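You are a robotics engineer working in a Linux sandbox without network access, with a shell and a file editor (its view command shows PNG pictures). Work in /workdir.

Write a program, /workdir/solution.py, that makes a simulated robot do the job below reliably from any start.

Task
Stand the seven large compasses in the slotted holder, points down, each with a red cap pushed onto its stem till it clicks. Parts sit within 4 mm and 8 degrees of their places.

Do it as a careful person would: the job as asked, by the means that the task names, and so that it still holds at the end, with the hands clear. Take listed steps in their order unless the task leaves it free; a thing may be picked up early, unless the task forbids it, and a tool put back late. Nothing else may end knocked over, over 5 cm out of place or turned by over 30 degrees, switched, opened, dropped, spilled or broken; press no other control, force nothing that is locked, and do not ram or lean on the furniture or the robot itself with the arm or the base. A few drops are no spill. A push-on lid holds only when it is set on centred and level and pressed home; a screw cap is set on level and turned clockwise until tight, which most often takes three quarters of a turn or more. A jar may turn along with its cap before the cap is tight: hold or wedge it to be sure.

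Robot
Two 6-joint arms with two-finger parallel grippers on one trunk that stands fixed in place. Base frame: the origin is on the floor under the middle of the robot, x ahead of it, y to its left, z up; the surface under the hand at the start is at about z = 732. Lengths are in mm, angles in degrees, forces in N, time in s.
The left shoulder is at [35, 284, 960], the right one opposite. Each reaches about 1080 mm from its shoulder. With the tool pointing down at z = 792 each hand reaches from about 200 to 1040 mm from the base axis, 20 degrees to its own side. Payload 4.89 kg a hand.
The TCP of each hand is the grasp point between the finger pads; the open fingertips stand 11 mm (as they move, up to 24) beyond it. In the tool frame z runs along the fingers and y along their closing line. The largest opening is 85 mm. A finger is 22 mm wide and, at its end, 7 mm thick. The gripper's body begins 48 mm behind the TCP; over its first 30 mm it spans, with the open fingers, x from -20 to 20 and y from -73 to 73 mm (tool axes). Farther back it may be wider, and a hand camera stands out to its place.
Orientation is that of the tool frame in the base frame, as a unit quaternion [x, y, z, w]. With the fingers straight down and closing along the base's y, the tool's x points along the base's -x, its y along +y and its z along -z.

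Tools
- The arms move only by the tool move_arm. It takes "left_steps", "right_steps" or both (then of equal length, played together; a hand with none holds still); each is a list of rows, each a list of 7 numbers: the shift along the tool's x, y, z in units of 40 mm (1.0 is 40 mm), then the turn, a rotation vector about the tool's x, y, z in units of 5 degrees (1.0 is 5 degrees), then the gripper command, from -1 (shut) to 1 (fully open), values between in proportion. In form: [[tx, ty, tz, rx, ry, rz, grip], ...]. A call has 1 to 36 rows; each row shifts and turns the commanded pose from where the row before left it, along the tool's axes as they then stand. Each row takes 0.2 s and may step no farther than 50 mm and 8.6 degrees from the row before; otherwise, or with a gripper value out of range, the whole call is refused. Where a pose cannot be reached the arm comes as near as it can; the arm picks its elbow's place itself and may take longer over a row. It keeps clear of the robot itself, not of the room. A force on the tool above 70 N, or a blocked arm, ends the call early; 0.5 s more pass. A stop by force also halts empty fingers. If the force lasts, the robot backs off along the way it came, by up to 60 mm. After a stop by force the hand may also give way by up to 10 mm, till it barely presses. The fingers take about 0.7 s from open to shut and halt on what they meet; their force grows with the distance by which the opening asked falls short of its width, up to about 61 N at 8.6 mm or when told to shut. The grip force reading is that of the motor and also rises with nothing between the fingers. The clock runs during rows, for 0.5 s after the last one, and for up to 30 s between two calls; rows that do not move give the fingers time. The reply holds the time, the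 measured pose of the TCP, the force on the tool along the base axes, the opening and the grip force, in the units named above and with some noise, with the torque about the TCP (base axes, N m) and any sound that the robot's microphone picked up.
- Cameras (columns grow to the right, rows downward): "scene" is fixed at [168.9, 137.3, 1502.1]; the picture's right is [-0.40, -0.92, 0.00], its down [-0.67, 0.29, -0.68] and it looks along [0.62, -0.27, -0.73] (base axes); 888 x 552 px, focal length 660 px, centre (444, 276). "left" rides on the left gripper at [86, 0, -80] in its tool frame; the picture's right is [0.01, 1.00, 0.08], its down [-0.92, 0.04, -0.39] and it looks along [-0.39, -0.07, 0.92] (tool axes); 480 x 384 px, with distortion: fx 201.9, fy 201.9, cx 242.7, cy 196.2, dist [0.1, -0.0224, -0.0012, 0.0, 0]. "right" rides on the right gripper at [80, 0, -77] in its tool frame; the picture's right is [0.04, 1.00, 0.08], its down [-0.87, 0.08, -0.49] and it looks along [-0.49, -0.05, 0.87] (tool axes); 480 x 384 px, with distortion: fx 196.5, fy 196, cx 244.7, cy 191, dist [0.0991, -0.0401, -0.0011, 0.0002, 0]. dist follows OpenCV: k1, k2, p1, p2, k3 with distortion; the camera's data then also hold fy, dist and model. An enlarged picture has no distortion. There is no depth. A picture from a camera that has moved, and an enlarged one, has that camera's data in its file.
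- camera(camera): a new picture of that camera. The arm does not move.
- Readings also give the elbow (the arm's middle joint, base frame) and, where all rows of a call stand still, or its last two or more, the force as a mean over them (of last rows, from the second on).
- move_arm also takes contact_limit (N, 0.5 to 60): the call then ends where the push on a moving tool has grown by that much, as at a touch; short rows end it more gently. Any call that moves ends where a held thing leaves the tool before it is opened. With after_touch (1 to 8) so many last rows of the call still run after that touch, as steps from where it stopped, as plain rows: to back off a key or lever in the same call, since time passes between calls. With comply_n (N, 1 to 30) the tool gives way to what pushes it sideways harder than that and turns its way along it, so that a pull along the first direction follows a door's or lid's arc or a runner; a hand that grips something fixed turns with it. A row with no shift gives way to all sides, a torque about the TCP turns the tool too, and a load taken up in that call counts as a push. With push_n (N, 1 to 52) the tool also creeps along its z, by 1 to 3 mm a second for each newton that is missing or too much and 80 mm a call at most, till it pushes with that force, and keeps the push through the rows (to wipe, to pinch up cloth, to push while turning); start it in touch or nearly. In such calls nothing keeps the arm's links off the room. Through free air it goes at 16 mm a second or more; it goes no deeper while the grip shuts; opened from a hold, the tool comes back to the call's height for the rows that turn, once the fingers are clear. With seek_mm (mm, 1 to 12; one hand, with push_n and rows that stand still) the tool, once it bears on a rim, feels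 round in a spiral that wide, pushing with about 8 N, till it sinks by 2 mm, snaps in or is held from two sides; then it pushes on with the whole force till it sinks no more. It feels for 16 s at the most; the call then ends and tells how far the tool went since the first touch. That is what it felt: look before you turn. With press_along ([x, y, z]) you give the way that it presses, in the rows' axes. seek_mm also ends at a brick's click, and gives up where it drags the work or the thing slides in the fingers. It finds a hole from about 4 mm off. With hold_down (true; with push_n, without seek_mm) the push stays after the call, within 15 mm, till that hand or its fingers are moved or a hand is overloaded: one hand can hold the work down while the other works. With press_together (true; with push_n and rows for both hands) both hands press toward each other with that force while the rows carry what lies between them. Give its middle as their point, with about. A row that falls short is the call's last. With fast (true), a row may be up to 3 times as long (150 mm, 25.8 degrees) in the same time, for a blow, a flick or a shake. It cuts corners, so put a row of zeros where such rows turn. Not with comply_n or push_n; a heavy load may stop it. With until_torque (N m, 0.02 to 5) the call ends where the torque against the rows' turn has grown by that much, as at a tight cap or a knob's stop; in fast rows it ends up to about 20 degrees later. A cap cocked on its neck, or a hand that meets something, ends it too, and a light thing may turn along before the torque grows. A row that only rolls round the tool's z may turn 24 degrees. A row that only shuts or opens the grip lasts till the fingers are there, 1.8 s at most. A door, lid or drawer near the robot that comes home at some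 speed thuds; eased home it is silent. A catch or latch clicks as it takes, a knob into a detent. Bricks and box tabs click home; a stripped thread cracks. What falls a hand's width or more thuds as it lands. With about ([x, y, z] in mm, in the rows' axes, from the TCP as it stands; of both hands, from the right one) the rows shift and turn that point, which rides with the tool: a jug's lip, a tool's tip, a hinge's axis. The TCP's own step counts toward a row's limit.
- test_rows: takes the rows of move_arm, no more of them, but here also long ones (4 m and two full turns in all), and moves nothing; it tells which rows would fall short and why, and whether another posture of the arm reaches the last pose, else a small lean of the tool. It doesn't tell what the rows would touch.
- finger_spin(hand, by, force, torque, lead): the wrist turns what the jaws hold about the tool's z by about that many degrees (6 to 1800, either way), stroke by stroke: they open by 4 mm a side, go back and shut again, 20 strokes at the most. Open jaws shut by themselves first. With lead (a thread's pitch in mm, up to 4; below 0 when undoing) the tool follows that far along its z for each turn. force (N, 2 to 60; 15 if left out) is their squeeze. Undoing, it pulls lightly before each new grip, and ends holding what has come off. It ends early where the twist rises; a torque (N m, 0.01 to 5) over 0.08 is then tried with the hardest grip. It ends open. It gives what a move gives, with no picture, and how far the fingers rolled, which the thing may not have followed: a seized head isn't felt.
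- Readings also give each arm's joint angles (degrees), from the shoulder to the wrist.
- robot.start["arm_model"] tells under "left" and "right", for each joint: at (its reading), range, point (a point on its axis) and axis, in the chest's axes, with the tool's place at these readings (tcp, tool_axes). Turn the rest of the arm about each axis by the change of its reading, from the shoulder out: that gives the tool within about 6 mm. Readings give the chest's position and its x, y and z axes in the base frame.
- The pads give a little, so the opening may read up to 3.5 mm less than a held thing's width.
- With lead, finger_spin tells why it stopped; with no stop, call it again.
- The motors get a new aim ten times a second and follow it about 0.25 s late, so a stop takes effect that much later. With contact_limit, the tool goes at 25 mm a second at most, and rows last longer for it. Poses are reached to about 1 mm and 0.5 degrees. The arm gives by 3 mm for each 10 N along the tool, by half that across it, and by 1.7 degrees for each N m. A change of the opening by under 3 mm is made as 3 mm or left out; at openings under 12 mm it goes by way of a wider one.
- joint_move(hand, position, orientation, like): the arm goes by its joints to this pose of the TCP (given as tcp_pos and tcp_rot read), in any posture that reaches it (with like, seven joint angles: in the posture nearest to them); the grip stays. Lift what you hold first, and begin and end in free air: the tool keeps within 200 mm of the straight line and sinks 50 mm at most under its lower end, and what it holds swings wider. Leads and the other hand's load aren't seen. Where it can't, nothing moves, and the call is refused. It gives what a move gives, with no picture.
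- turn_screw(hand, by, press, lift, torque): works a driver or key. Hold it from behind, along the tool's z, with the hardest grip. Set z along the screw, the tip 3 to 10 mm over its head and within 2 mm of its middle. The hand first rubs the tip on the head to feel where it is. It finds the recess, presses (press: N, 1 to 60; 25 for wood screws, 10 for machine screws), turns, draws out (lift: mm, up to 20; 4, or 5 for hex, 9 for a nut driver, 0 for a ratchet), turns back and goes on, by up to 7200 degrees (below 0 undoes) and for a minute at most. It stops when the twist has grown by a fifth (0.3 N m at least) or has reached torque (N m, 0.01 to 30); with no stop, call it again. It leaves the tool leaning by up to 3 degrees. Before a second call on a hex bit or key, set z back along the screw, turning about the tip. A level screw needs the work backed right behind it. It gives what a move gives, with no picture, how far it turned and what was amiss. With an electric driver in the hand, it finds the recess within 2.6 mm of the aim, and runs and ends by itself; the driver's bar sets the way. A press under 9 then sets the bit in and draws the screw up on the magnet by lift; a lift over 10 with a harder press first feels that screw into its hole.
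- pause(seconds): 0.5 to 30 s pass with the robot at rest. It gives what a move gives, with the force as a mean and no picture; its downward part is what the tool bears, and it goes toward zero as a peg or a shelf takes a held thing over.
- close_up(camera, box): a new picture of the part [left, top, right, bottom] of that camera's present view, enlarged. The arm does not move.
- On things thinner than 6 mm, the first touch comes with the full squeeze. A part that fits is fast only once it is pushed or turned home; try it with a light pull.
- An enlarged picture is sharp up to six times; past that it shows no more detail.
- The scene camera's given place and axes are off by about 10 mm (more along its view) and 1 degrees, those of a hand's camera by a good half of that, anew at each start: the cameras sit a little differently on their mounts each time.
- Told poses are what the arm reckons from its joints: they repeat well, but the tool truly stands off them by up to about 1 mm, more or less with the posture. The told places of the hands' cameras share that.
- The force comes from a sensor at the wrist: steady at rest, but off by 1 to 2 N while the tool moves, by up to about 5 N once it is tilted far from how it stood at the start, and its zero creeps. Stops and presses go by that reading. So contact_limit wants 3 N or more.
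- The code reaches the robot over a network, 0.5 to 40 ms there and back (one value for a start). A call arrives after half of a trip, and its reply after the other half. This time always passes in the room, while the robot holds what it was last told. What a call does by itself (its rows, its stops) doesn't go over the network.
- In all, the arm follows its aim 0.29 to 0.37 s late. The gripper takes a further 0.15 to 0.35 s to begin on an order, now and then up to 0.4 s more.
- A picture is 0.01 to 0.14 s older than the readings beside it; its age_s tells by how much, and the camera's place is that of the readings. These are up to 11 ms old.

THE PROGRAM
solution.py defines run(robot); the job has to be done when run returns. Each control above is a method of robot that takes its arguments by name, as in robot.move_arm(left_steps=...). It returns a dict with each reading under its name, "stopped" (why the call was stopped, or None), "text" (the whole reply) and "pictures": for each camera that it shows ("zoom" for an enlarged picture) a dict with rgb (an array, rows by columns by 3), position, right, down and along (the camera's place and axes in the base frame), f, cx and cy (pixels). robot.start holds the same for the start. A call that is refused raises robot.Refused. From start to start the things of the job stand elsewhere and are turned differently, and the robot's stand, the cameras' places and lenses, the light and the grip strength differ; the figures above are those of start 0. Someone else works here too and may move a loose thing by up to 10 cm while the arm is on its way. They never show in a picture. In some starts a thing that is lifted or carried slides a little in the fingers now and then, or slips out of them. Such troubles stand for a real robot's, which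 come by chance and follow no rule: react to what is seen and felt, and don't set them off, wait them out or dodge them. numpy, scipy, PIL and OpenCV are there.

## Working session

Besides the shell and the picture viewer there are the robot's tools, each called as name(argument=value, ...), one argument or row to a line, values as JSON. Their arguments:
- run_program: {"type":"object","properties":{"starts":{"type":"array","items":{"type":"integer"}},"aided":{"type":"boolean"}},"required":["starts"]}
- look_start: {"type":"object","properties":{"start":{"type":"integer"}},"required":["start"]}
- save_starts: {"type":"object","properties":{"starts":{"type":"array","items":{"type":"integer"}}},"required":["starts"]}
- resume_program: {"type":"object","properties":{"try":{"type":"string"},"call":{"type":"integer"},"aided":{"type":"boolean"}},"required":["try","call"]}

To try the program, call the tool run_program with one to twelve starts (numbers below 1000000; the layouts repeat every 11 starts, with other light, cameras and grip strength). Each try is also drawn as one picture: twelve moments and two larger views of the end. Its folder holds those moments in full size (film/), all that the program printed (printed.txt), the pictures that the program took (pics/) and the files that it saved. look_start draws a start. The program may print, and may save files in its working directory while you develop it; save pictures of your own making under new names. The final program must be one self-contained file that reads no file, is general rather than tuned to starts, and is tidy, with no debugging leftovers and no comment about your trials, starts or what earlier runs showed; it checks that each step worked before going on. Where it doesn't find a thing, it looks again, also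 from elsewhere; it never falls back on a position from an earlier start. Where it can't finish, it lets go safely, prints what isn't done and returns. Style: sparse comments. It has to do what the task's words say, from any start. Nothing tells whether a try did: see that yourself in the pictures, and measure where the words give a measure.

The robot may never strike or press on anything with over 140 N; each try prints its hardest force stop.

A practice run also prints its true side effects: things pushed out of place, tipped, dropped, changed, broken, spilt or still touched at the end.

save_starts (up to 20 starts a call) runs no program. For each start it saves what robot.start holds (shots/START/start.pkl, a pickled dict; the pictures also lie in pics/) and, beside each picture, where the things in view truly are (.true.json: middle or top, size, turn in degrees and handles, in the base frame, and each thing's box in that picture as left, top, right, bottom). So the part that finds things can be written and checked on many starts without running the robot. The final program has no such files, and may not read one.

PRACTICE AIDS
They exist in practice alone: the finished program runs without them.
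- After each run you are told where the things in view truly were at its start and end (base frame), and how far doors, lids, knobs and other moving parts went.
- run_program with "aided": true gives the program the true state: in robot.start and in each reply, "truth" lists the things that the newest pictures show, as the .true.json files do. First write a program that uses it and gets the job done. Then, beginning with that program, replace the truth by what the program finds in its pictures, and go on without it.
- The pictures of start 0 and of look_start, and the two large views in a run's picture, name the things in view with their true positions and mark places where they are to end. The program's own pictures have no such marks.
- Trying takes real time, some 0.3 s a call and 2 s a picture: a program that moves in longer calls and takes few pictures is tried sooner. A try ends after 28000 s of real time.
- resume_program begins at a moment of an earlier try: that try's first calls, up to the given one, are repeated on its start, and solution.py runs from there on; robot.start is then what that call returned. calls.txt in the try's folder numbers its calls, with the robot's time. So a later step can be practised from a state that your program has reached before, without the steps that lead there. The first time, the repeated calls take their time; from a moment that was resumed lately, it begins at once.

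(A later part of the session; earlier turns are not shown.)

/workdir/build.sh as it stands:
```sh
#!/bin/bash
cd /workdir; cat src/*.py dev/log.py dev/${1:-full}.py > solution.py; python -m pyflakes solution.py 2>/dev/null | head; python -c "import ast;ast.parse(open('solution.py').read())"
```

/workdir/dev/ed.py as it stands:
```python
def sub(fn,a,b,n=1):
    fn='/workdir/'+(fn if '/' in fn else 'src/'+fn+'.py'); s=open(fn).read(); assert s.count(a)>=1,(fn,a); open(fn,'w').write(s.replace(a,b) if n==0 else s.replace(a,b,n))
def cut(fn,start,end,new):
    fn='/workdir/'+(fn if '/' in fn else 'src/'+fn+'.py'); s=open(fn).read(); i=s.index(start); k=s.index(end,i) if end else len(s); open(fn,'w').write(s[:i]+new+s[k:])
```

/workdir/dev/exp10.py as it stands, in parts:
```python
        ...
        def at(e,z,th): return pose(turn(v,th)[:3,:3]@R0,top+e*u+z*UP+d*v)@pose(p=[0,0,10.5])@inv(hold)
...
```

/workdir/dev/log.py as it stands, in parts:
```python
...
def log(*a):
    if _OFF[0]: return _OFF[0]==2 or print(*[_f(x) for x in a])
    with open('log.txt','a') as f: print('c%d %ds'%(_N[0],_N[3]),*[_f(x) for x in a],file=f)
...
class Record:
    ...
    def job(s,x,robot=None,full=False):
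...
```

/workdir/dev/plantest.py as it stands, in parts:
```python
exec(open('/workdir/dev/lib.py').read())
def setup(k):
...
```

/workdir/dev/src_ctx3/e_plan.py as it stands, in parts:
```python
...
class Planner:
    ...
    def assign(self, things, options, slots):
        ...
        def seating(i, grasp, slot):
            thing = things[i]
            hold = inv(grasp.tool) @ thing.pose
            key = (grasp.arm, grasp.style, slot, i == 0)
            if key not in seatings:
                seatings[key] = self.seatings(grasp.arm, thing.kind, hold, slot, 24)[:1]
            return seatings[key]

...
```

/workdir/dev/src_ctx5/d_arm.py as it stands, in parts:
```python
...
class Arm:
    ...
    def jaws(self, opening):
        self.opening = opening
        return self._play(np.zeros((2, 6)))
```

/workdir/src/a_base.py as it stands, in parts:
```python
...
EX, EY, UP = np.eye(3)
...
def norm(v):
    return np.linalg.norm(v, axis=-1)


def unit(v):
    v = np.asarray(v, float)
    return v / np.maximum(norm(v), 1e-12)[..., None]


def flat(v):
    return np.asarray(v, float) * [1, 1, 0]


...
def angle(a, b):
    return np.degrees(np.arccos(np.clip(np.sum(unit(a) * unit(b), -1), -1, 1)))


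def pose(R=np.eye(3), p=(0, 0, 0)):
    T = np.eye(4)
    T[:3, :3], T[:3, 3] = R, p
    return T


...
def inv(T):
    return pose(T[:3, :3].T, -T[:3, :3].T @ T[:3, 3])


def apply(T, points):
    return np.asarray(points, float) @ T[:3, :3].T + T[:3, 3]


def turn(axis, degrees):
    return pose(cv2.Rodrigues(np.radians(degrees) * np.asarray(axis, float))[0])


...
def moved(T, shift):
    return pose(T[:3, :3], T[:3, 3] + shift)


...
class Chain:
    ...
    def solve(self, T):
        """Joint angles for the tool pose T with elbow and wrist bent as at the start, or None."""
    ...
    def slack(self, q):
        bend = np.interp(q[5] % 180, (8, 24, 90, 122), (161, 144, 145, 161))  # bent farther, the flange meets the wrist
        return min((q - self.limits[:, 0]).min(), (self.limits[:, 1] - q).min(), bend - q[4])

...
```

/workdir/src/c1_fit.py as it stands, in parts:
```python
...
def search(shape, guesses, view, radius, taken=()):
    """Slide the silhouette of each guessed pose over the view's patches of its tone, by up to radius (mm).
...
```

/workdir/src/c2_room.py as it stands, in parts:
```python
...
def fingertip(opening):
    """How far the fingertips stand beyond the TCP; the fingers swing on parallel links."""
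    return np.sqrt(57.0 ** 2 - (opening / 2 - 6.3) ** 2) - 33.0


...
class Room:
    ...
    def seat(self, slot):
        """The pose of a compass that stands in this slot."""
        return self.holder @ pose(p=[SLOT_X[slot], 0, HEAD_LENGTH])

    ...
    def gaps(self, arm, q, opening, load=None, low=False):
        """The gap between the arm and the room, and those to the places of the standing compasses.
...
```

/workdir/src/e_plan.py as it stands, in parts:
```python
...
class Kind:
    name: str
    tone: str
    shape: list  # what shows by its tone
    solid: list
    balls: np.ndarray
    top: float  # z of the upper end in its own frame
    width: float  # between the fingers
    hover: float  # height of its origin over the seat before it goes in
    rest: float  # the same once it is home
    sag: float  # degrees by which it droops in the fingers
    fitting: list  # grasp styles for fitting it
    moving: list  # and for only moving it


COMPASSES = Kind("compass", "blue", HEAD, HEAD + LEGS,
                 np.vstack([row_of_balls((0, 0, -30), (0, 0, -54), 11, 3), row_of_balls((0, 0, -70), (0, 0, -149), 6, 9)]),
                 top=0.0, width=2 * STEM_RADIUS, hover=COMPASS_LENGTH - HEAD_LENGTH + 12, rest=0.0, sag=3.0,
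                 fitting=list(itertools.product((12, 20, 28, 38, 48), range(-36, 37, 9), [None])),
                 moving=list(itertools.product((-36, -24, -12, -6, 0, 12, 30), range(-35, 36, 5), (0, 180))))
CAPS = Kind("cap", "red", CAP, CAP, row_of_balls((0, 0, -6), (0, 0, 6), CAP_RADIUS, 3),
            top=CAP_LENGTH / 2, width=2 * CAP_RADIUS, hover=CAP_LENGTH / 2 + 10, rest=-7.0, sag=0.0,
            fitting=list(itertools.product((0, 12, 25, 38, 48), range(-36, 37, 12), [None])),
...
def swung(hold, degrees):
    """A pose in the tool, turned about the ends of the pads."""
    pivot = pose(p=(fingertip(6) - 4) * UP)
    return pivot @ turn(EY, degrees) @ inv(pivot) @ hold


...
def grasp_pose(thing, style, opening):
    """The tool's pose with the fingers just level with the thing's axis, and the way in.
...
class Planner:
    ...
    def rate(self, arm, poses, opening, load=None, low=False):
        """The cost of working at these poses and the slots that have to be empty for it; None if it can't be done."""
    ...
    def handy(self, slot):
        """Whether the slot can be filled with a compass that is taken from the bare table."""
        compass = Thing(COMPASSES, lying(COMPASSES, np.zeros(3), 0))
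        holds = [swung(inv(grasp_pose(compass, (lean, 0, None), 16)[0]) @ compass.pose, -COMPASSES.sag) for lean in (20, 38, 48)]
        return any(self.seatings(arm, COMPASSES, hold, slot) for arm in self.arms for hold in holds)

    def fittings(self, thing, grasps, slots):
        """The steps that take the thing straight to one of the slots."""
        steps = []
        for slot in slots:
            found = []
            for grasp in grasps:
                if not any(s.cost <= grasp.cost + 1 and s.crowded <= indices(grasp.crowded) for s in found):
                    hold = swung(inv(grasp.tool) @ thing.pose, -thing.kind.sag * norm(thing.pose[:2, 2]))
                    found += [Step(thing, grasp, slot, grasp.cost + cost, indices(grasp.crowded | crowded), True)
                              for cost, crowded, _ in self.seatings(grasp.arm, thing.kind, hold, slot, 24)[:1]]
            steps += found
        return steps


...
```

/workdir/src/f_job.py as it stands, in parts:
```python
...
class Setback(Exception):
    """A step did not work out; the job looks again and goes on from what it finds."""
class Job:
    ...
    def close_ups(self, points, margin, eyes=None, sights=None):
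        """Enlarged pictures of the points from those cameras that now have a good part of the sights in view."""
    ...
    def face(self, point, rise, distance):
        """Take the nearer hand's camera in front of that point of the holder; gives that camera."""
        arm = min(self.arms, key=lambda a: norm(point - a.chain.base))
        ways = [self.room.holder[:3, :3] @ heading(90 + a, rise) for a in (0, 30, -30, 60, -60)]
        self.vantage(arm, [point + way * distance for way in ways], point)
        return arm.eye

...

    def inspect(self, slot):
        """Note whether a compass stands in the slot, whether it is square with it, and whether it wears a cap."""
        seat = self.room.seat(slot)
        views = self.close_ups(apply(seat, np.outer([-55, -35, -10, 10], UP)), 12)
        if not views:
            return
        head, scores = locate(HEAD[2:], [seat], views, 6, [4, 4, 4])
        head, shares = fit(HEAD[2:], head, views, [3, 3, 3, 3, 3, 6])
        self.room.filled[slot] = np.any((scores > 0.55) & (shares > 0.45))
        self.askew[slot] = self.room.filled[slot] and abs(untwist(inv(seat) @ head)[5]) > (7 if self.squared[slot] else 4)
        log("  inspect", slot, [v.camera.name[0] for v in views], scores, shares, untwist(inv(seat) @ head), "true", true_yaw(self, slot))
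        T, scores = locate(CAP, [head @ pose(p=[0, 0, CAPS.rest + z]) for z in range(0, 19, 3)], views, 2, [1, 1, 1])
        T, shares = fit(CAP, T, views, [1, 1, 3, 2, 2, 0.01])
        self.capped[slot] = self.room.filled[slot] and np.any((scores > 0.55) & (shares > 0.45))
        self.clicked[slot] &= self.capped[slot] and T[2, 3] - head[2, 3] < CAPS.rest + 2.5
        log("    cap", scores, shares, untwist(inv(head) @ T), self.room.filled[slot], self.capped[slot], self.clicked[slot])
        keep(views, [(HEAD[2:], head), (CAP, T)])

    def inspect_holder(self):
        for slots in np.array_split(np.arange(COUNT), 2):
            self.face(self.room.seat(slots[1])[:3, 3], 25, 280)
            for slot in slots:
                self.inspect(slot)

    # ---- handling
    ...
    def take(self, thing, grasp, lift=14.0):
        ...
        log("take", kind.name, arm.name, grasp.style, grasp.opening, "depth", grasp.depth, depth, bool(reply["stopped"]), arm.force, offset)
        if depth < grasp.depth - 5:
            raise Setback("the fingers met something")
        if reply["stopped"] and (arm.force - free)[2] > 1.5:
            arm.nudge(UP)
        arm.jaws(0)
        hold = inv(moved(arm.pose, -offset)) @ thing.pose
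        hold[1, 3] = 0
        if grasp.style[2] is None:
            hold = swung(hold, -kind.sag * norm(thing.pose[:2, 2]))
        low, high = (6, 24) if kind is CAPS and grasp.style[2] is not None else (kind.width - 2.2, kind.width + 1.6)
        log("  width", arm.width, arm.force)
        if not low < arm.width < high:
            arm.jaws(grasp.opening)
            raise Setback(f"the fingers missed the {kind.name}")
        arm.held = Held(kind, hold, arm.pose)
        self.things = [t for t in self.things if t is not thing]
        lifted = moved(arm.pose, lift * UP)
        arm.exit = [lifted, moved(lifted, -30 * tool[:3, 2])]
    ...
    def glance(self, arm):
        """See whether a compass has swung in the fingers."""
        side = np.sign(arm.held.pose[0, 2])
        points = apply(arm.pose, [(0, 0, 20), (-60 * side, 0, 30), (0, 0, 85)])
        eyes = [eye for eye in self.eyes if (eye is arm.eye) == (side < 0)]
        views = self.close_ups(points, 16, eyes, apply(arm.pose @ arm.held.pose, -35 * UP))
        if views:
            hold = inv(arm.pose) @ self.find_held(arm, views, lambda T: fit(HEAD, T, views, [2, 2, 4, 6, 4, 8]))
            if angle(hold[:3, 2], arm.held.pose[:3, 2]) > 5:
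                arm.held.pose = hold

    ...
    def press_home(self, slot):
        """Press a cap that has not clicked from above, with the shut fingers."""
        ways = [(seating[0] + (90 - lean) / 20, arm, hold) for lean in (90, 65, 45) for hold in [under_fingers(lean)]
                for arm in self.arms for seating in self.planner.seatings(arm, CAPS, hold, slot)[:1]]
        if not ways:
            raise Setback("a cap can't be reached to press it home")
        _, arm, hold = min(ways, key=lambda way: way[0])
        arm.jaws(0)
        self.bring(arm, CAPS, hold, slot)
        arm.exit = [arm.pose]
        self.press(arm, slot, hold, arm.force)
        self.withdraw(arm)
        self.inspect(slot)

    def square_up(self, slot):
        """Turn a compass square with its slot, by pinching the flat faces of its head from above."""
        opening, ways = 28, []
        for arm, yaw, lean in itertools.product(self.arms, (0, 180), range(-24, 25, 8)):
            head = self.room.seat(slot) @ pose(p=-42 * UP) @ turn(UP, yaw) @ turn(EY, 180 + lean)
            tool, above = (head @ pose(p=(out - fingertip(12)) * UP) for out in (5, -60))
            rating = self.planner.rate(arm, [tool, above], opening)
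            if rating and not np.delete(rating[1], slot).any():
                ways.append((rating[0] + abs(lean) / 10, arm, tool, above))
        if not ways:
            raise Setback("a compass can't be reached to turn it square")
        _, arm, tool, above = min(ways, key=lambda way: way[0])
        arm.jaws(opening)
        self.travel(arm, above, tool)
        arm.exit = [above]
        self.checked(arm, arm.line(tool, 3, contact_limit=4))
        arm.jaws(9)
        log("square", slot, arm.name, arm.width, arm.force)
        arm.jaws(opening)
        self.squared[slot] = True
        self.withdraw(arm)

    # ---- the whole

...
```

```bash
cd /workdir && cat > /tmp/t.py <<'E'
exec(open('/workdir/dev/lib.py').read())
import glob
for run in ['032_start22','032_start23','032_start24','032_start25','032_start26','031_start27','031_start17','031_start18','032_start30','032_start31','030_start21']:
    try: R=Record(run); j,a=R.job(R.snaps[-1])
    except Exception as e: print(run,repr(e)); continue
    out=[]
    for slot in range(7):
        n=0;why=[0,0,0]
        for arm, yaw, lean in itertools.product(j.arms, (0, 180), range(-24, 25, 8)):
            head = j.room.seat(slot) @ pose(p=-42 * UP) @ turn(UP, yaw) @ turn(EY, 180 + lean)
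            tool, above = (head @ pose(p=(o - fingertip(12)) * UP) for o in (5, -60))
            r=j.planner.rate(arm,[tool,above],28)
            if r and not np.delete(r[1],slot).any(): n+=1
            elif r: why[2]+=1
            elif arm.chain.solve(tool) is None or arm.chain.solve(above) is None: why[0]+=1
            else: why[1]+=1
        out.append(n if n else why)
    print(run,int(run[9:])%11,j.room.holder[:3,3].round(),out)
E
./build.sh; python /tmp/t.py
```

```text
032_start22 0 [ 729. -281.  839.] [15, 13, 11, 7, 6, 5, 4]
032_start23 1 [900.  -9. 827.] [8, 6, 4, 4, 5, 4, 6]
032_start24 2 [ 755. -191.  844.] [17, 15, 13, 9, 6, 4, 3]
032_start25 3 [ 741. -429.  846.] [13, 13, 13, 12, 11, 10, 8]
032_start26 4 [ 733. -291.  846.] [13, 11, 11, 6, 6, 5, 4]
031_start27 5 [ 739. -349.  838.] [11, 7, 7, 6, 6, 5, 4]
031_start17 6 [ 713. -280.  845.] [15, 13, 11, 7, 6, 5, 4]
031_start18 7 [ 785. -356.  840.] [11, 9, 7, 6, 5, 4, 3]
032_start30 8 [954. -34. 829.] [2, [28, 0, 0], [28, 0, 0], [28, 0, 0], [28, 0, 0], [28, 0, 0], [28, 0, 0]]
032_start31 9 [ 709. -261.  840.] [17, 15, 13, 9, 7, 5, 4]
030_start21 10 [ 708. -263.  838.] [17, 15, 13, 9, 7, 5, 4]
```

```bash
cd /workdir && ls -t dev | head -30; grep -l "robot" dev/*.py | xargs grep -l "Record" ; cat dev/res*.py 2>/dev/null | head -40; sed -n 75,150p src/d_arm.py
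```

```text
yawstat.py
log.py
plantest.py
src_ctx5
src_ctx4
exp10.py
press.py
exp9.py
exp8.py
sum.sh
ed.py
src_ctx3
survey.py
exp7.py
lib.py
full.py
src_ctx2
exp6.py
exp5.py
exp4.py
exp3.py
expbase.py
exp2.py
cal0.pkl
exp1.py
mont.py
dev/exp10.py
dev/exp7.py
dev/exp8.py
dev/exp9.py
dev/log.py
    @property
    def load(self):
        return self.held and place_balls(self.held.pose, self.held.kind.balls)

    def balls(self, q=None):
        q = self.joints if q is None else q
        hand = [*hand_balls(self.span)] + ([] if self.load is None else [self.load])
        return np.vstack([self.chain.balls(q), place_balls(self.chain.forward(q), np.vstack(hand))])

    def screens(self, eye, tool=None, opening=None):
        """Tests for what the arm hides from that eye, now or with its tool at that pose."""
        q, tool = (self.joints, self.pose) if tool is None else (self.chain.solve(tool), tool)
        opening = self.span if opening is None else opening
        balls = np.vstack([self.chain.balls(q), place_balls(tool, hand_balls(opening)[1])]) * [1, 1, 1, 0.92]
        balls = balls[norm(balls[:, :3] - eye) > balls[:, 3] + 12]
        return [functools.partial(balls_hide, balls), Boxes(finger_boxes(tool, opening)).hide]

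    def aims(self, place, target):
        """Tool poses, with their joint angles, that put the camera at place with target in its picture; handiest first."""
        z = unit(target - place)
        level, back = frame(place, z, np.cross(UP + 0.01 * EX, z)), inv(self.eye.bracket @ self.eye.mount)
        found, now = [], self.joints
        for roll, (tip, pan) in itertools.product(range(0, 360, 30), ((-14, 0), (-30, 0), (-16, 28), (-16, -28))):
            T = level @ turn(UP, roll) @ turn(EX, tip) @ turn(EY, pan) @ back
            q = self.chain.solve(T)
            if q is not None and T[2, 2] < 0.1:
                found.append((norm(q - now) + abs(pan) + abs(tip) - 3 * min(self.chain.slack(q), 20), T, q))
        return [(T, q) for _, T, q in sorted(found, key=lambda f: f[0])]

    def _play(self, steps, **options):
        grip = 2 * self.opening / OPEN - 1
        rows = [[float(x) for x in (*(v[:3] / 40), *(v[3:] / 5), grip)] for v in steps]
        reply = self.robot.move_arm(**{f"{self.name}_steps": rows}, **options)
        self.readings.update(reply)
        return reply

    def follow(self, poses, **options):
        for i in range(0, len(poses), 36):
            part = [self.pose] + poses[i:i + 36]
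            reply = self._play([untwist(inv(a) @ b) for a, b in zip(part, part[1:])], **options)
            if reply["stopped"]:
                break
        return reply

    def line(self, goal, mm=20.0, degrees=5.0, **options):
        return self.follow(straight(self.pose, goal, mm, degrees) + [goal], **options)

    def sweep(self, way, goal):
        """Follow joint waypoints to the pose goal."""
        poses = [self.pose]
        for a, b in zip(way, way[1:]):
            for q in np.linspace(a, b, int(np.abs((b - a) * JOINT_REACH).sum() / 4) + 2)[1:]:
                T = self.chain.forward(q)
                step = untwist(inv(poses[-1]) @ T)
                if norm(step[:3]) > 28 or norm(step[3:]) > 6.3:
                    poses.append(T)
        return self.follow(poses[1:] + [goal, goal])

    def shift(self, by, mm=20.0, **options):
        return self.line(moved(self.pose, by), mm, **options)

    def steer(self, poses, mm=1.0, degrees=1.5):
        """Take the commanded pose, which under load lies beyond the measured one, from the first pose through the others."""
        poses = poses[:1] + through(poses, mm, degrees) + poses[-1:]
        return self._play([untwist(inv(a) @ b) for a, b in zip(poses, poses[1:])])

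    def nudge(self, by):
        return self.steer([self.pose, moved(self.pose, by)], 20)

    def jaws(self, opening):
        self.opening = opening
        return self._play(np.zeros((2, 6)))
```

```bash
cd /workdir && for s in 22 23 26 30; do echo == $s; grep -B7 "can't be reached with" runs/032_start$s/log.txt | grep -v settle | cut -c1-190; done
```

```text
== 22
c235 398s     cap [0.03 0.04] [0.00 0.00] [0.00 0.00 11.00 0.00 0.00 0.00] True False False
c235 398s PLAN [943 -99.76 750] right [28 0 None] 1.37 4.00 slot 6
c242 411s take compass right [28 0 None] 15 depth 8.00 7.48 False [-0.10 1.10 1.20] [0.34 0.64 0.09]
c243 412s   width 4.80 [0.20 0.90 1.00]
c245 415s   held [r] [0.92] [0.99] [0.42 -1.12 -1.96 6.29 -0.13 1.71]
c245 415s SETBACK the place can't be reached with this hold [run w work w fit_one w stand w bring]
== 23
c147 221s   inspect 2 [s r l] [0.81 0.67 0.92] [0.74 0.58 0.92] [-1.19 0.21 0.78 0.32 -0.03 1.35] true 1.94
c147 221s     cap [0.49 0.20 -0.00] [nan 0.00 0.06] [1.58 0.12 -6.99 0.06 -0.76 -0.00] True False False
c147 221s PLAN [764 179 739] left [12 0 None] 3.74 3.74 slot 3
c154 233s take compass left [12 0 None] 15 depth 8.00 8.33 False [0.10 0.20 0.90] [0.04 -0.32 0.01]
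c155 235s   width 4.80 [0.50 0.20 0.70]
c157 237s   held [l] [0.91] [0.89] [0.95 -3.05 0.28 7.12 0.21 1.96]
c157 237s SETBACK the place can't be reached with this hold [run w work w fit_one w stand w bring]
--
c291 424s   inspect 4 [s r l] [0.64 0.66 0.87] [0.54 0.57 0.79] [0.57 -0.87 0.76 0.39 -1.06 8.24] true 0.94
c291 424s     cap [0.50 0.19 0.00] [nan 0.00 0.00] [0.00 0.00 -7.00 0.00 0.00 0.00] True False False
c291 424s PLAN [761 51.85 739] left [12 0 None] 4.41 4.41 slot 5
c296 436s take compass left [12 0 None] 15 depth 8.00 7.36 False [-0.10 0.50 1.00] [0.01 0.01 0.00]
c297 438s   width 4.80 [-0.20 0.20 1.30]
c299 440s   held [l] [0.92] [0.98] [0.58 -2.64 0.51 5.56 -0.09 -0.24]
c299 440s SETBACK the place can't be reached with this hold [run w work w fit_one w stand w bring]
--
c401 577s   inspect 5 [s r l] [0.82 0.93 0.76] [0.68 0.92 0.68] [0.01 1.77 0.69 -1.21 0.20 0.29] true 0.94
c401 577s     cap [0.36 0.09 0.07] [0.00 0.00 0.00] [0.00 0.00 11.00 0.00 0.00 0.00] True False False
c401 577s PLAN [765 139 738] left [12 0 None] 4.50 4.50 slot 6
c408 595s take compass left [12 0 None] 15 depth 8.00 8.55 False [-0.50 1.40 0.90] [0.24 0.30 0.03]
c409 596s   width 4.80 [-0.20 1.60 0.90]
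c411 598s   held [l] [0.92] [0.86] [0.38 -1.48 0.40 5.39 0.52 0.85]
c412 600s SETBACK the place can't be reached with this hold [run w work w fit_one w stand w bring]
== 26
c175 258s     cap [0.48 0.01 0.38] [0.00 0.00 0.00] [0.00 0.00 11.00 0.00 0.00 0.00] True False False
c175 258s PLAN [986 -154 758] right [20 -9 None] 4.96 9.00 slot 4
c182 270s take compass right [20 -9 None] 15 depth 8.00 7.87 False [-0.60 -1.00 -0.30] [0.59 -0.32 0.11]
c183 272s   width 4.80 [-0.40 -1.20 -0.10]
c185 274s   held [r] [0.91] [0.98] [0.77 -0.28 0.47 5.30 1.24 -7.53]
c185 274s SETBACK the place can't be reached with this hold [run w work w fit_one w stand w bring]
== 30
c124 203s   inspect 1 [s r l] [0.63 0.77 0.92] [0.35 0.39 0.44] [-0.71 -0.32 2.51 0.02 -1.22 7.13] true 4.03
c124 203s     cap [0.31 0.00 0.02] [0.00 0.00 0.07] [0.43 -0.14 -7.55 -0.01 -0.01 0.00] False False False
c124 203s PLAN [771 -58.11 741] right [12 0 None] 2.60 2.60 slot 0
c132 224s take compass right [12 0 None] 15 depth 8.00 8.50 False [0.50 0.40 0.40] [-0.29 -0.61 0.02]
c133 226s   width 4.80 [0.50 0.60 1.00]
c135 228s   held [r] [0.93] [0.99] [-0.82 -1.49 0.39 6.19 -0.55 -1.79]
c136 230s SETBACK the place can't be reached with this hold [run w work w fit_one w stand w bring]
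```

```bash
cd /workdir && cat dev/exp10.py; cat > /tmp/t.py <<'E'
exec(open('/workdir/dev/lib.py').read())
for run,n in [('032_start22',245),('032_start23',157),('032_start23',299),('032_start23',411),('032_start26',185),('032_start30',135)]:
    R=Record(run); j,(arm,kind,hold,slot)=R.job(R.at(n,'bring'))
    print(run,n,'slot',slot,'hold z',hold[:3,2],'lean',90-angle(-hold[:3,2],UP), j.room.filled*1)
    for extra in (0,3,6,-3):
      h=swung(hold,extra)
      for yaw in (0,180):
        tool=j.room.seat(slot)@turn(UP,yaw)@inv(h)
        if -unit(flat(tool[:3, 2])) @ j.room.holder[:3, 1]<0.2: continue
        out=[]
        for T in (tool,moved(tool,112*UP)):
            q=arm.chain.solve(T)
            out.append(None if q is None else (q.round(),round(arm.chain.slack(q)),round(j.room.gaps(arm,q,20)[0]),np.delete(j.room.gaps(arm,q,20)[1],slot).min().round(1)))
        print('  ',extra,tool[:3,2],out)
E
python /tmp/t.py
```

```text
def run(robot):
    rec=Record(RUN); x=rec.at(CALL,'sight_cap'); now=_plain(robot.start)
    job,(arm,slot)=rec.job(x,Spy(robot)); job.arms[0].readings.update(now)
    top=job.room.seat(slot)[:3,3]; H=job.room.holder; other=job.other(arm)
    try:
      for n,(sg,lim,e0,d) in enumerate([(-1,7,2,0),(1,7,2,0),(-1,7,2,1),(1,7,2,1),(-1,7,2,-1),(1,7,2,-1),(1,7,1,0),(-1,7,3,0)]):
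        job.sight_cap(arm,slot); hold=arm.held.pose; log('hold',hold[:3,3],hold[:3,2],'yaw',true_yaw(job,slot))
        mouth=lambda: apply(arm.pose@hold,-10.5*UP)
        u=sg*unit(flat(arm.pose[:3,1])); v=np.cross(UP,u); B=np.array([u,v,UP])
        R0=upright(arm.pose@hold)[:3,:3]
        def at(e,z,th): return pose(turn(v,th)[:3,:3]@R0,top+e*u+z*UP+d*v)@pose(p=[0,0,10.5])@inv(hold)
        arm.line(at(e0,2,14),4,4); f0=arm.force; log('TRY',sg,e0,d)
        arm.steer([arm.pose,at(e0,-2,14)]); last=e0; s=[]
        for e in (-6.5,-8,-9.5,-11,-12.5,-14,-15.5,-17):
            arm.steer([at(last,-2,14),at(e,-2,14)]); last=e; F=B@(arm.force-f0); s+=['%.1f,%.1f:%.0f,%.0f'%(*(B@(mouth()-top))[::2],*F[::2])]
            if F[0]>lim: break
        log('   drag',*s)
        arm.steer([at(last,-2,14),at(last+3,-3,5),at(0,-4,0)]); log('   END',B@(mouth()-top),B@(arm.force-f0))
        arm.shift(9*UP,3); arm.line(at(0,10,0),4)
    except Exception: log(traceback.format_exc())
    log('real',time.time()-_N[2])
032_start22 245 slot 6 hold z [-0.91 -0.   -0.42] lean 25.054512645872407 [1 1 1 1 1 1 0]
   0 [ 0.01 -0.91 -0.42] [(array([ 17.,  71.,  26.,  66., 151., 124.]), 10, 33, np.float64(8.6)), None]
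   3 [ 0.01 -0.93 -0.38] [(array([ 17.,  73.,  23.,  61., 153., 128.]), 8, 28, np.float64(8.6)), None]
   6 [ 0.01 -0.95 -0.33] [(array([ 17.,  76.,  17.,  53., 155., 133.]), 3, 23, np.float64(8.6)), None]
   -3 [ 0.01 -0.88 -0.47] [(array([ 16.,  69.,  29.,  71., 148., 121.]), 12, 37, np.float64(8.6)), None]
032_start23 157 slot 3 hold z [-0.99  0.   -0.14] lean 7.918585652619882 [1 1 1 0 0 0 0]
   0 [ 0.99 -0.04 -0.14] [(array([ 25.,  72.,  61., 215., 112.,   3.]), 34, -8, np.float64(8.2)), (array([ 25.,  61.,  65., 208., 112.,   3.]), 45, 81, np.float64(92.1))]
   3 [ 1.   -0.04 -0.09] [(array([ 25.,  74.,  59., 218., 112.,   2.]), 32, -23, np.float64(8.2)), (array([ 25.,  63.,  64., 211., 112.,   2.]), 43, 78, np.float64(92.1))]
   6 [ 1.   -0.04 -0.03] [(array([ 25.,  76.,  57., 221., 112.,   1.]), 30, -37, np.float64(8.2)), (array([ 25.,  65.,  62., 215., 112.,   1.]), 41, 75, np.float64(90.8))]
   -3 [ 0.98 -0.04 -0.19] [(array([ 25.,  70.,  63., 212., 112.,   4.]), 36, 6, np.float64(8.2)), (array([ 25.,  60.,  66., 204., 112.,   4.]), 46, 83, np.float64(92.2))]
032_start23 299 slot 5 hold z [-0.99  0.   -0.16] lean 9.465854487425773 [1 1 1 1 1 0 0]
   0 [ 0.99 -0.04 -0.16] [(array([ 18.,  67.,  74., 220., 105.,   3.]), 39, -1, np.float64(8.4)), (array([ 18.,  55.,  77., 212., 105.,   3.]), 51, 87, np.float64(92.4))]
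   3 [ 0.99 -0.04 -0.11] [(array([ 18.,  69.,  72., 224., 106.,   2.]), 37, -15, np.float64(8.4)), (array([ 18.,  57.,  76., 216., 106.,   2.]), 49, 85, np.float64(92.3))]
   6 [ 1.   -0.04 -0.06] [(array([ 18.,  70.,  70., 227., 106.,   1.]), 36, -30, np.float64(8.4)), (array([ 18.,  59.,  75., 220., 106.,   1.]), 47, 82, np.float64(92.3))]
   -3 [ 0.98 -0.04 -0.22] [(array([ 18.,  65.,  75., 217., 105.,   3.]), 41, 14, np.float64(8.4)), (array([ 18.,  54.,  77., 208., 105.,   3.]), 52, 89, np.float64(92.4))]
032_start23 411 slot 6 hold z [-0.99  0.   -0.17] lean 9.54123049295086 [1 1 1 1 1 1 0]
   0 [ 0.99 -0.04 -0.17] [(array([ 14.,  65.,  78., 223., 102.,   2.]), 41, 0, np.float64(8.7)), (array([ 14.,  54.,  81., 214., 102.,   2.]), 52, 91, np.float64(92.9))]
   3 [ 0.99 -0.04 -0.11] [(array([ 14.,  67.,  76., 226., 102.,   1.]), 39, -15, np.float64(8.7)), (array([ 14.,  55.,  80., 218., 102.,   1.]), 49, 89, np.float64(92.9))]
   6 [ 1.   -0.04 -0.06] [(array([ 14.,  69.,  74., 230., 102.,   1.]), 37, -29, np.float64(8.7)), (array([ 14.,  57.,  79., 222., 102.,   1.]), 45, 83, np.float64(92.1))]
   -3 [ 0.98 -0.04 -0.22] [(array([ 14.,  63.,  79., 219., 101.,   3.]), 43, 15, np.float64(8.7)), (array([ 14.,  52.,  81., 210., 101.,   3.]), 54, 93, np.float64(93.0))]
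032_start26 185 slot 4 hold z [-0.95  0.   -0.3 ] lean 17.398406549656244 [1 1 1 1 0 0 0]
   0 [ 0.24 -0.92 -0.3 ] [None, None]
   3 [ 0.24 -0.94 -0.25] [None, None]
   6 [ 0.24 -0.95 -0.2 ] [None, None]
   -3 [ 0.23 -0.91 -0.35] [None, None]
032_start30 135 slot 0 hold z [-0.99 -0.   -0.15] lean 8.890832103979363 [0 0 1 0 0 0 0]
   0 [ 0.99 -0.02 -0.15] [(array([ 11.,  68.,  71., 219., 101.,   2.]), 38, -3, np.float64(8.3)), (array([ 11.,  57.,  74., 211., 101.,   2.]), 49, 93, np.float64(93.0))]
   3 [ 0.99 -0.02 -0.1 ] [(array([ 11.,  70.,  69., 223., 102.,   1.]), 36, -17, np.float64(8.3)), (array([ 11.,  58.,  73., 215., 102.,   1.]), 48, 90, np.float64(92.9))]
   6 [ 1.   -0.02 -0.05] [(array([ 11.,  72.,  67., 226., 102.,   0.]), 34, -32, np.float64(8.3)), (array([ 11.,  60.,  72., 219., 102.,   0.]), 46, 80, np.float64(91.9))]
   -3 [ 0.98 -0.02 -0.21] [(array([ 11.,  66.,  72., 216., 101.,   2.]), 40, 12, np.float64(8.3)), (array([ 11.,  55.,  75., 208., 101.,   2.]), 51, 95, np.float64(93.1))]
```

```bash
cd /workdir && cat > dev/glance.py <<'E'
import re,glob,sys,numpy as np
for d in sorted(sum([glob.glob(f'/workdir/runs/{r}_*') for r in sys.argv[1:]],[])):
    L=open(d+'/log.txt').read().split('\n'); out=[]
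    for i,l in enumerate(L):
        if ' take compass' in l:
            st=re.search(r'\[(-?\d+) (-?\d+) (\w+)\]',l); g=s=None; brought=False
            for m in L[i+1:i+14]:
                if ' take ' in m or 'SETBACK' in m or 'put down' in m: break
                if ' bring ' in m: brought=True
                if ' held ' in m:
                    v=np.array(re.findall(r'\[([^\]]*)\]',m)[-1].split(),float); cams=re.findall(r'\[([^\]]*)\]',m)[0].replace(' ','')
                    if brought: s=v; break
                    g=(cams,v)
            out.append('%s%s:%s/%s'%(st[1],'' if st[3]=='None' else 'm','-' if g is None else '%s%.0f'%(g[0],g[1][3]),'-' if s is None else '%.0f'%s[3]))
    print(d[-11:],*out)
E
python dev/glance.py 030 031 032
```

```text
030_start13 20:l3/-0 12:l2/-0 12:l3/-0 -6m:r2/- 12:l-3/-0 0m:r4/- 38:l1/0 -12m:r2/- 28:l2/-1 0m:r7/- 20:l3/0
030_start15 20:r3/1 12:r2/-0 20:r3/-0 12:r2/-0 0m:r3/- 12:r1/-0 12:r4/-1 28:r4/-0
030_start17 20:r5/1 12:r3/1 -6m:r3/-
030_start18 28:r1/-0 28:r2/0 0m:r10/- 0m:r9/- 0m:r5/- 38:r1/-0 0m:r6/- 28:r3/-0 -12m:sl-0/- -12m:sl-0/- -6m:r4/- 20:r4/-0 -24m:r3/- 48:r-0/-0 -24m:r2/- 12m:r2/- -24m:sl-0/- 0m:r5/- -6m:sl-0/- -12m:r3/- -36m:s-0/- 12m:r2/- -12m:sl-1/- 0m:r9/- -24m:r2/- -6m:sl-1/- 0m:sl0/- -24m:sl-1/- 0m:r6/- 0m:r9/- -12m:sl-1/- -6m:sl-1/-
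030_start19 20:l4/0 20:r3/-0 20:l3/0 12:l2/-0 12:l0/-1 12:r3/-0 12:l2/-0
030_start20 28:l3/-1 20:l4/2 12:l1/0 12:l-1/0 0m:r5/- -6m:r3/- 38:l2/-0 0m:r8/- 12:l3/-1 -6m:sl-1/- -6m:r4/- 38:r2/-0
030_start21 28:r3/-0 20:r3/-0 20:r3/-0 20:r3/-1 28:r3/0 12:l2/-0 28:r4/1
031_start14 20:r2/-0 20:r2/-1 20:r3/0 28:-/- 12:r4/-6 20:-/- 0m:r6/- 38:r1/-1 12m:sl0/- 38:r2/-0 0m:r8/- 38:r1/-0
031_start15 20:r3/1 12:r2/0 20:r3/1 12:r6/- 38:l1/1 -6m:r3/- 38:r2/-0 12:r5/-0 12:r1/-0
031_start17 20:r5/1 12:r3/0 -6m:r2/- 38:r2/-1 -12m:r3/- 38:r1/-0 -12m:r3/- 28:r2/0 0m:r7/- 28:r3/-0 -12m:r3/- 38:r1/0
031_start18 38:r2/2 28:r2/0 0m:r9/- 38:r2/-0 0m:r10/- 38:r2/-0 0m:r5/- 38:r2/-0 -6m:r3/- 38:r2/-1 -6m:r3/- 38:r2/-0
031_start22 28:r3/- 38:r2/-1 38:r1/-1 28:r3/-1 28:r4/-0 28:r4/0 38:r1/1 28:-/- 28:r4/-0
031_start27 12:r5/- 38:r2/-0 -6m:r3/- 38:r1/0 -6m:r2/- 38:r2/0 0m:r2/- 38:r2/0 -12m:r3/- 38:r1/0 0m:r3/- 0m:sl2/- 38:r2/-0 28:r3/-0
032_start22 28:r7/-3 28:r7/-4 28:r6/-4 28:r6/-4 28:r7/-4 28:r6/-3 28:r6/- 38:r3/3
032_start23 28:l3/3 20:l7/-4 20:l6/-3 12:l7/- 28:l7/-3 20:l7/0 12:l6/- 38:r4/3 12:l5/- 20:l6/-3
032_start24 20:l6/-3 20:l6/-2 12:l5/-2 0m:r7/- 28:l3/5 -6m:r3/- 28:l4/4 -12m:r3/- 28:l4/4 0m:r7/- 20:l6/-4
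032_start25 28:r5/-1 28:r6/-2 38:r2/2 20:r5/-2 0m:r10/- 38:r4/2 0m:r9/- 38:r4/3 20:r5/- 48:r1/4 0m:r5/- 48:r1/2
032_start26 12:r5/-2 12:r5/-2 12:r6/-4 12:r6/-3 20:r5/- 28:r6/-3 0m:r9/- 38:r3/3 20:r8/-5
032_start29 28:r5/3
032_start30 20:l4/3 20:l10/-6 12:r6/- 38:r4/4 20:r10/-6 12:l3/3 12:l3/3 12:l5/3
032_start31 28:l6/-3 28:l6/-4 12:l4/3 12:l4/2 0m:r11/- 38:l2/2 -6m:r3/- 38:l1/2 0m:r5/- 38:r4/2
```

```bash
cd /workdir && cp -r src dev/src_ctx6 && python - <<'E'
exec(open('dev/ed.py').read())
sub('e_plan',"    sag: float  # degrees by which it droops in the fingers\n","")
sub('e_plan'," rest=0.0, sag=3.0,"," rest=0.0,")
sub('e_plan'," rest=-7.0, sag=0.0,"," rest=-7.0,")
sub('e_plan',"holds = [swung(inv(grasp_pose(compass, (lean, 0, None), 16)[0]) @ compass.pose, -COMPASSES.sag) for","holds = [inv(grasp_pose(compass, (lean, 0, None), 16)[0]) @ compass.pose for")
sub('e_plan',"hold = swung(inv(grasp.tool) @ thing.pose, -thing.kind.sag * norm(thing.pose[:2, 2]))","hold = inv(grasp.tool) @ thing.pose")
sub('f_job',"""        if grasp.style[2] is None:
            hold = swung(hold, -kind.sag * norm(thing.pose[:2, 2]))
""","")
sub('f_job',"arm.held.pose[:3, 2]) > 5:","arm.held.pose[:3, 2]) > 9:")
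sub('f_job','''    def inspect(self, slot):
        """Note whether a compass stands in the slot, whether it is square with it, and whether it wears a cap."""
        seat = self.room.seat(slot)
        views = self.close_ups(apply(seat, np.outer([-55, -35, -10, 10], UP)), 12)
''','''    def slot_views(self, slot, eyes=None):
        return self.close_ups(apply(self.room.seat(slot), np.outer([-55, -35, -10, 10], UP)), 12, eyes)

    def inspect(self, slot, earlier=()):
        """Note whether a compass stands in the slot, whether it is square with it, and whether it wears a cap."""
        seat, views = self.room.seat(slot), [*self.slot_views(slot), *earlier]
''')
sub('f_job','''            self.face(self.room.seat(slots[1])[:3, 3], 25, 280)
            for slot in slots:
                self.inspect(slot)
''','''            middle = np.mean([self.room.seat(slot)[:3, 3] for slot in slots], 0)
            eye = self.face(middle, 65, 220)
            from_above = [self.slot_views(slot, [eye]) for slot in slots]
            self.face(middle, 25, 280)
            for slot, views in zip(slots, from_above):
                self.inspect(slot, views)
''')
sub('f_job','''        if not ways:
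            raise Setback("a compass can't be reached to turn it square")
''','''        self.squared[slot] = True
        if not ways:
            return
''')
sub('f_job','''        arm.jaws(opening)
        self.squared[slot] = True
''','''        arm.jaws(opening)
''')
sub('f_job','"""Turn a compass square with its slot, by pinching the flat faces of its head from above."""','"""Turn a compass square with its slot by pinching the flat faces of its head from above, if a hand reaches there."""')
E
grep -n "sag" src/*; ./build.sh; cat dev/plantest.py; (for l in 0 1 2 3 4 5 6 7 8 9 10; do K=compass timeout 550 python dev/plantest.py $l > /tmp/pt$l.txt 2>&1 & done; wait; cat /tmp/pt{0..10}.txt | cut -c1-260); nproc
```

```text
exec(open('/workdir/dev/lib.py').read())
def setup(k):
    rec=Record(('021' if k in(0,1,2,4) else '023')+f'_start{k}'); return rec.job(rec.at(0,'fit_one'),full=True)[0]
if __name__=='__main__':
  for k in map(int,sys.argv[1:]):
    j=setup(k); out=[f'== {k}']; t0=time.time(); _OFF[0]=2
    for t in j.loose(CAPS): t.pose=j.settle(CAPS,t.pose,t.views)[0]
    def take(t,g,lift=0):
        j.things=[x for x in j.things if x is not t]; j.tried.append((t.middle,g.tool)); out.append("PASS"*(lift>0)); g.arm.held=Held(t.kind,inv(g.tool)@t.pose,g.tool); out.append('| %d:%s%s %.1f'%(t.middle[0],g.arm.name[0],str(g.style).replace(', None','').replace(' ',''),g.cost))
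        g.arm.readings.update({g.arm.name+'_tcp_pos':g.tool[:3,3],g.arm.name+'_grip_width':t.kind.width})
    def stand(arm,slot):
        out.append('s%d %.1f'%(slot,j.planner.seatings(arm,arm.held.kind,arm.held.pose,slot)[0][0]))
        (j.room.filled if arm.held.kind is COMPASSES else j.capped)[slot]=True; arm.held=None
    def put_down(arm):
        t1=time.time(); T=next(j.wary.layings(arm,bare_spots(j.overview,j.room,j.things),j.wanting(arm.held.kind)),None)
        if T is None: raise Setback('no laying')
        t=Thing(arm.held.kind,T@arm.held.pose); yaw=np.degrees(np.arctan2(*t.pose[1::-1,2])); t.pose=lying(t.kind,flat(t.middle)+(j.room.table+(6 if t.kind is COMPASSES else 4.5))*UP,yaw)
        out.append('LAY %d,%d,%d (%ds)'%(*t.ends[0,:2],yaw,time.time()-t1)); j.things.append(t); arm.held=None
    j.take,j.stand,j.cap_on,j.put_down,j.find_mouth=take,stand,stand,put_down,lambda c:True
    j.travel=Arm.jaws=lambda *a:0
    for kind in (COMPASSES,CAPS):
      try:
        for _ in range(16*(kind.name in os.environ['K'])):
            if j.loose(kind) and not j.fit_one(kind): raise Setback("none")
      except Setback as e: out.append('\n  STUCK %s '%e+_f([t.middle.round() for t in j.loose(kind)]))
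      j.room.filled[:]=True; j.things=j.loose(CAPS); j.room.litter=18; out.append('\n  ')
    print(' '.join(out),'t',round(time.time()-t0))
== 0  | 768:r(38,0) 0.5  | 725:r(38,0) 1.4  | 811:r(38,0) 1.4  | 850:r(28,0) 1.0  | 943:r(28,0) 1.3  | 894:r(28,0) 1.8  | 986:r(28,-9) 2.5 
   
   t 29
== 1  | 762:l(28,0) 1.0  | 776:l(20,0) 1.8  | 763:l(20,0) 1.8  | 731:l(20,-9) 4.2  | 762:l(12,0) 4.0  | 760:l(12,0) 4.5  | 763:l(12,0) 4.5 
   
   t 24
== 2  | 774:l(20,0) 1.8  | 815:l(20,-9) 3.5  | 854:l(20,-18) 5.0  | 890:r(-6,-5,0) 1.4  | 925:r(-12,-15,0) 2.8  | 973:r(0,-15,0) 5.0  | 1013:r(0,-25,0) 7.0 
   
   t 46
== 3  | 925:r(12,-36) 10.5  | 968:r(12,-36) 8.5  | 829:r(28,18) 4.9  | 783:r(20,18) 4.0  | 881:r(20,18) 5.4  | 1011:r(0,-15,180) 1.6  | 1057:r(20,-18) 3.9 
   
   t 40
== 4  | 945:r(12,0) 4.5  | 768:r(28,9) 4.3  | 813:r(12,0) 4.3  | 985:r(20,-9) 4.4  | 899:r(12,0) 4.4  | 853:r(12,9) 5.9  | 1023:r(0,-20,0) 4.6 
   
   t 34
== 5  | 801:r(-6,0,0) 0.6  | 846:r(-6,0,0) 0.6  | 940:r(0,0,180) 1.0  | 980:r(0,-10,0) 1.0  | 895:r(-12,0,0) 1.2  | 1022:r(0,-20,0) 2.3  | 1064:r(0,-30,0) 6.5 
   
   t 50
== 6  | 916:r(20,9) 5.9  | 977:r(12,-9) 5.2  | 758:r(-6,0,0) 0.8  | 794:r(-12,0,0) 1.2  | 880:r(-12,0,0) 2.1  | 1019:r(0,-20,0) 2.3  | 834:r(-12,0,0) 2.3 
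   
   t 51
== 7  | 834:r(38,-9) 2.4  | 789:r(28,9) 2.4  | 916:r(0,0,0) 0.0  | 876:r(0,0,0) 0.0  | 958:r(0,-5,0) 1.4  | 998:r(-6,-15,0) 2.7  | 1033:r(-6,-25,0) 4.6 
   
   t 50
== 8  | 760:l(20,0) 2.3  | 761:r(20,-9) 2.6  | 770:r(20,-9) 2.6  | 779:l(20,9) 2.8  | 808:l(12,0) 2.6  | 773:l(12,0) 2.6  | 784:l(12,9) 3.4 
   
   t 26
== 9  | 752:l(28,0) 1.5  | 794:l(20,-9) 2.7  | 835:l(20,-27) 7.3  | 881:l(20,-27) 7.8  | 957:r(0,0,0) 2.0  | 993:r(0,-20,0) 2.6  | 909:r(-6,0,0) 2.8 
   
   t 47
== 10  | 774:r(20,9) 2.6  | 942:r(28,0) 2.4  | 857:r(20,9) 3.2  | 897:r(20,9) 3.6  | 811:r(20,9) 4.0  | 708:l(12,0) 3.3  | 985:r(0,-20,0) 3.3 
   
   t 36
2
```

```bash
cd /workdir && python - <<'E'
s=open('dev/plantest.py').read()
s=s.replace("g.arm.name+'_grip_width':t.kind.width})\n","g.arm.name+'_grip_width':t.kind.width}); return True\n")
open('dev/plantest.py','w').write(s)
E
(K=compass timeout 570 python dev/plantest.py 0 1 2 3 4 5 > /tmp/pt0.txt 2>&1 & K=compass timeout 570 python dev/plantest.py 6 7 8 9 10 > /tmp/pt1.txt 2>&1; wait; cat /tmp/pt{0,1}.txt | grep -v '^ *$' | cut -c1-520)
```

```text
== 0  | 768:r(38,0) 0.5 s2 0.0  | 850:r(28,0) 1.0 s1 1.0  | 725:r(28,0) 1.0 s4 1.5  | 943:r(28,0) 1.3 s3 1.4  | 986:r(28,-9) 2.5 s0 3.0  | 811:r(28,0) 1.0 s5 1.9  | 894:r(28,0) 1.8 s6 2.5 
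   t 4
== 1  | 762:l(28,0) 1.0 s3 0.0  | 776:l(20,0) 1.8 s4 0.0  | 763:l(20,0) 1.8 s5 0.0  | 731:l(20,-9) 4.2 s6 0.0  | 762:l(12,0) 4.0 s2 1.5  | 760:l(12,0) 4.5 s0 1.4  | 763:l(12,0) 4.5 s1 1.4 
   t 4
== 2  | 774:l(20,0) 1.8 s0 0.0  | 815:l(20,-9) 3.5 s2 0.0  | 854:l(20,-18) 5.0 s1 0.0  | 1013:r(0,-25,0) 7.0 LAY 710,180,0 (1s)  | 670:l(38,0) 3.1 s3 0.0  | 890:r(-6,-5,0) 1.4 LAY 770,150,0 (1s)  | 730:l(28,0) 3.5 s4 0.0  | 925:r(-12,-15,0) 2.8 LAY 800,150,0 (1s)  | 760:l(20,0) 4.0 s5 1.0  | 973:r(0,-15,0) 5.0 LAY 710,180,0 (1s)  | 670:l(28,0) 3.5 s6 2.0 
   t 18
== 3  | 925:r(12,-36) 10.5 s0 5.6  | 968:r(12,-36) 8.5 s2 5.1  | 829:r(28,18) 4.9 s4 0.9  | 783:r(20,18) 4.0 s1 2.1  | 881:r(20,9) 4.0 s3 3.7  | 1057:r(20,-18) 3.9 LAY 920,-60,150 (1s)  | 954:r(48,0) 4.9 s5 1.1  | 1011:r(0,-15,180) 1.6 LAY 859,-59,150 (1s)  | 894:r(48,0) 5.1 s6 1.1 
   t 10
== 4  | 945:r(12,0) 4.5 s0 3.7  | 985:r(20,-9) 4.4 s2 3.8  | 899:r(12,9) 5.4 s1 3.2  | 853:r(12,9) 5.9 s3 4.3  | 1023:r(0,-20,0) 4.6 LAY 830,29,-60 (1s)  | 768:r(28,9) 4.3 s4 0.2  | 813:l(12,-36) 9.9 s6 4.3  | 810:r(28,0) 4.0 s5 1.3 
   t 7
== 5  | 801:r(-6,0,0) 0.6 LAY 710,-150,-59 (1s)  | 689:r(38,0) 3.1 s0 0.6  | 846:r(-6,0,0) 0.6 LAY 710,-150,-59 (1s)  | 689:r(38,0) 3.1 s1 0.9  | 940:r(0,0,180) 1.0 LAY 859,-30,-149 (1s)  | 894:l(38,0) 3.1 s2 0.0  | 980:r(0,-10,0) 1.0 LAY 860,-30,-89 (1s)  | 859:r(38,0) 3.1 s3 1.3  | 1064:r(0,-30,0) 6.5 LAY 860,-30,-89 (1s)  | 859:r(28,0) 3.5 s4 2.8  | 895:r(-12,0,0) 1.2 LAY 710,-150,-59 (1s)  | 1022:r(0,-20,0) 2.3 LAY 860,-30,-89 (1s)  | 689:r(38,0) 3.1 s6 1.8  | 859:r(28,0) 3.5 s5 3.1 
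   t 31
== 6  | 916:r(20,9) 5.9 s1 0.2  | 977:r(12,-9) 5.2 s0 4.5  | 758:r(-6,0,0) 0.8 LAY 740,29,-59 (1s)  | 719:r(38,0) 3.1 s2 0.0  | 794:r(-12,0,0) 1.2 LAY 800,29,-59 (1s)  | 779:r(38,0) 3.1 s3 0.0  | 880:r(-12,0,0) 2.1 LAY 830,29,-59 (1s)  | 809:r(28,0) 4.4 s4 1.0  | 1019:r(0,-20,0) 2.3 LAY 830,29,-59 (1s)  | 809:r(28,0) 4.4 s5 1.2  | 834:r(-12,0,0) 2.3 LAY 830,29,-59 (1s)  | 809:r(38,0) 5.1 s6 1.8 
   t 25
== 7  | 834:r(38,-9) 2.4 s6 4.2  | 789:r(28,9) 2.4 s0 1.0  | 916:r(0,0,0) 0.0 LAY 770,0,-29 (1s)  | 735:l(12,0) 4.7 s1 0.9  | 876:r(0,0,0) 0.0 LAY 710,-120,-29 (1s)  | 675:r(38,0) 3.1 s2 2.2  | 958:r(0,-5,0) 1.4 LAY 829,30,150 (1s)  | 864:r(38,0) 3.1 s3 2.3  | 1033:r(-6,-25,0) 4.6 LAY 770,0,-29 (1s)  | 735:r(28,0) 4.4 s4 4.1  | 998:r(-6,-15,0) 2.7 LAY 799,30,150 (1s)  | 834:r(38,0) 3.1 s5 2.5 
   t 22
== 8  | 760:l(20,0) 2.3 s4 0.0  | 761:r(20,-9) 2.6 s0 0.0  | 770:r(20,-9) 2.6 s5 0.0  | 779:l(20,9) 2.8 s6 0.0  | 808:l(12,0) 2.6 s2 1.5  | 773:l(12,0) 2.6 s3 1.5  | 784:l(12,9) 3.4 s1 1.5 
   t 4
== 9  | 752:l(28,0) 1.5 s0 0.0  | 794:l(20,-9) 2.7 s1 0.0  | 835:l(20,-27) 7.3 s6 0.1  | 881:l(20,-27) 7.8 s3 0.1  | 957:r(0,0,0) 2.0 LAY 710,0,-89 (1s)  | 709:l(38,0) 3.1 s2 0.0  | 993:r(0,-20,0) 2.6 LAY 710,0,-89 (1s)  | 709:l(38,0) 3.1 s4 0.0  | 909:r(-6,0,0) 2.8 LAY 710,0,-89 (1s)  | 709:l(38,0) 3.1 s5 0.7 
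   t 16
== 10  | 774:r(20,9) 2.6 s2 0.3  | 942:r(28,0) 2.4 s3 0.9  | 897:r(20,9) 3.6 s1 0.3  | 811:r(20,9) 4.0 s0 0.3  | 857:r(28,0) 3.4 s4 0.9  | 708:l(12,-9) 3.8 s5 0.8  | 985:r(0,-20,0) 3.3 LAY 799,89,-179 (1s)  | 839:r(38,0) 4.2 s6 1.4 
   t 8
```

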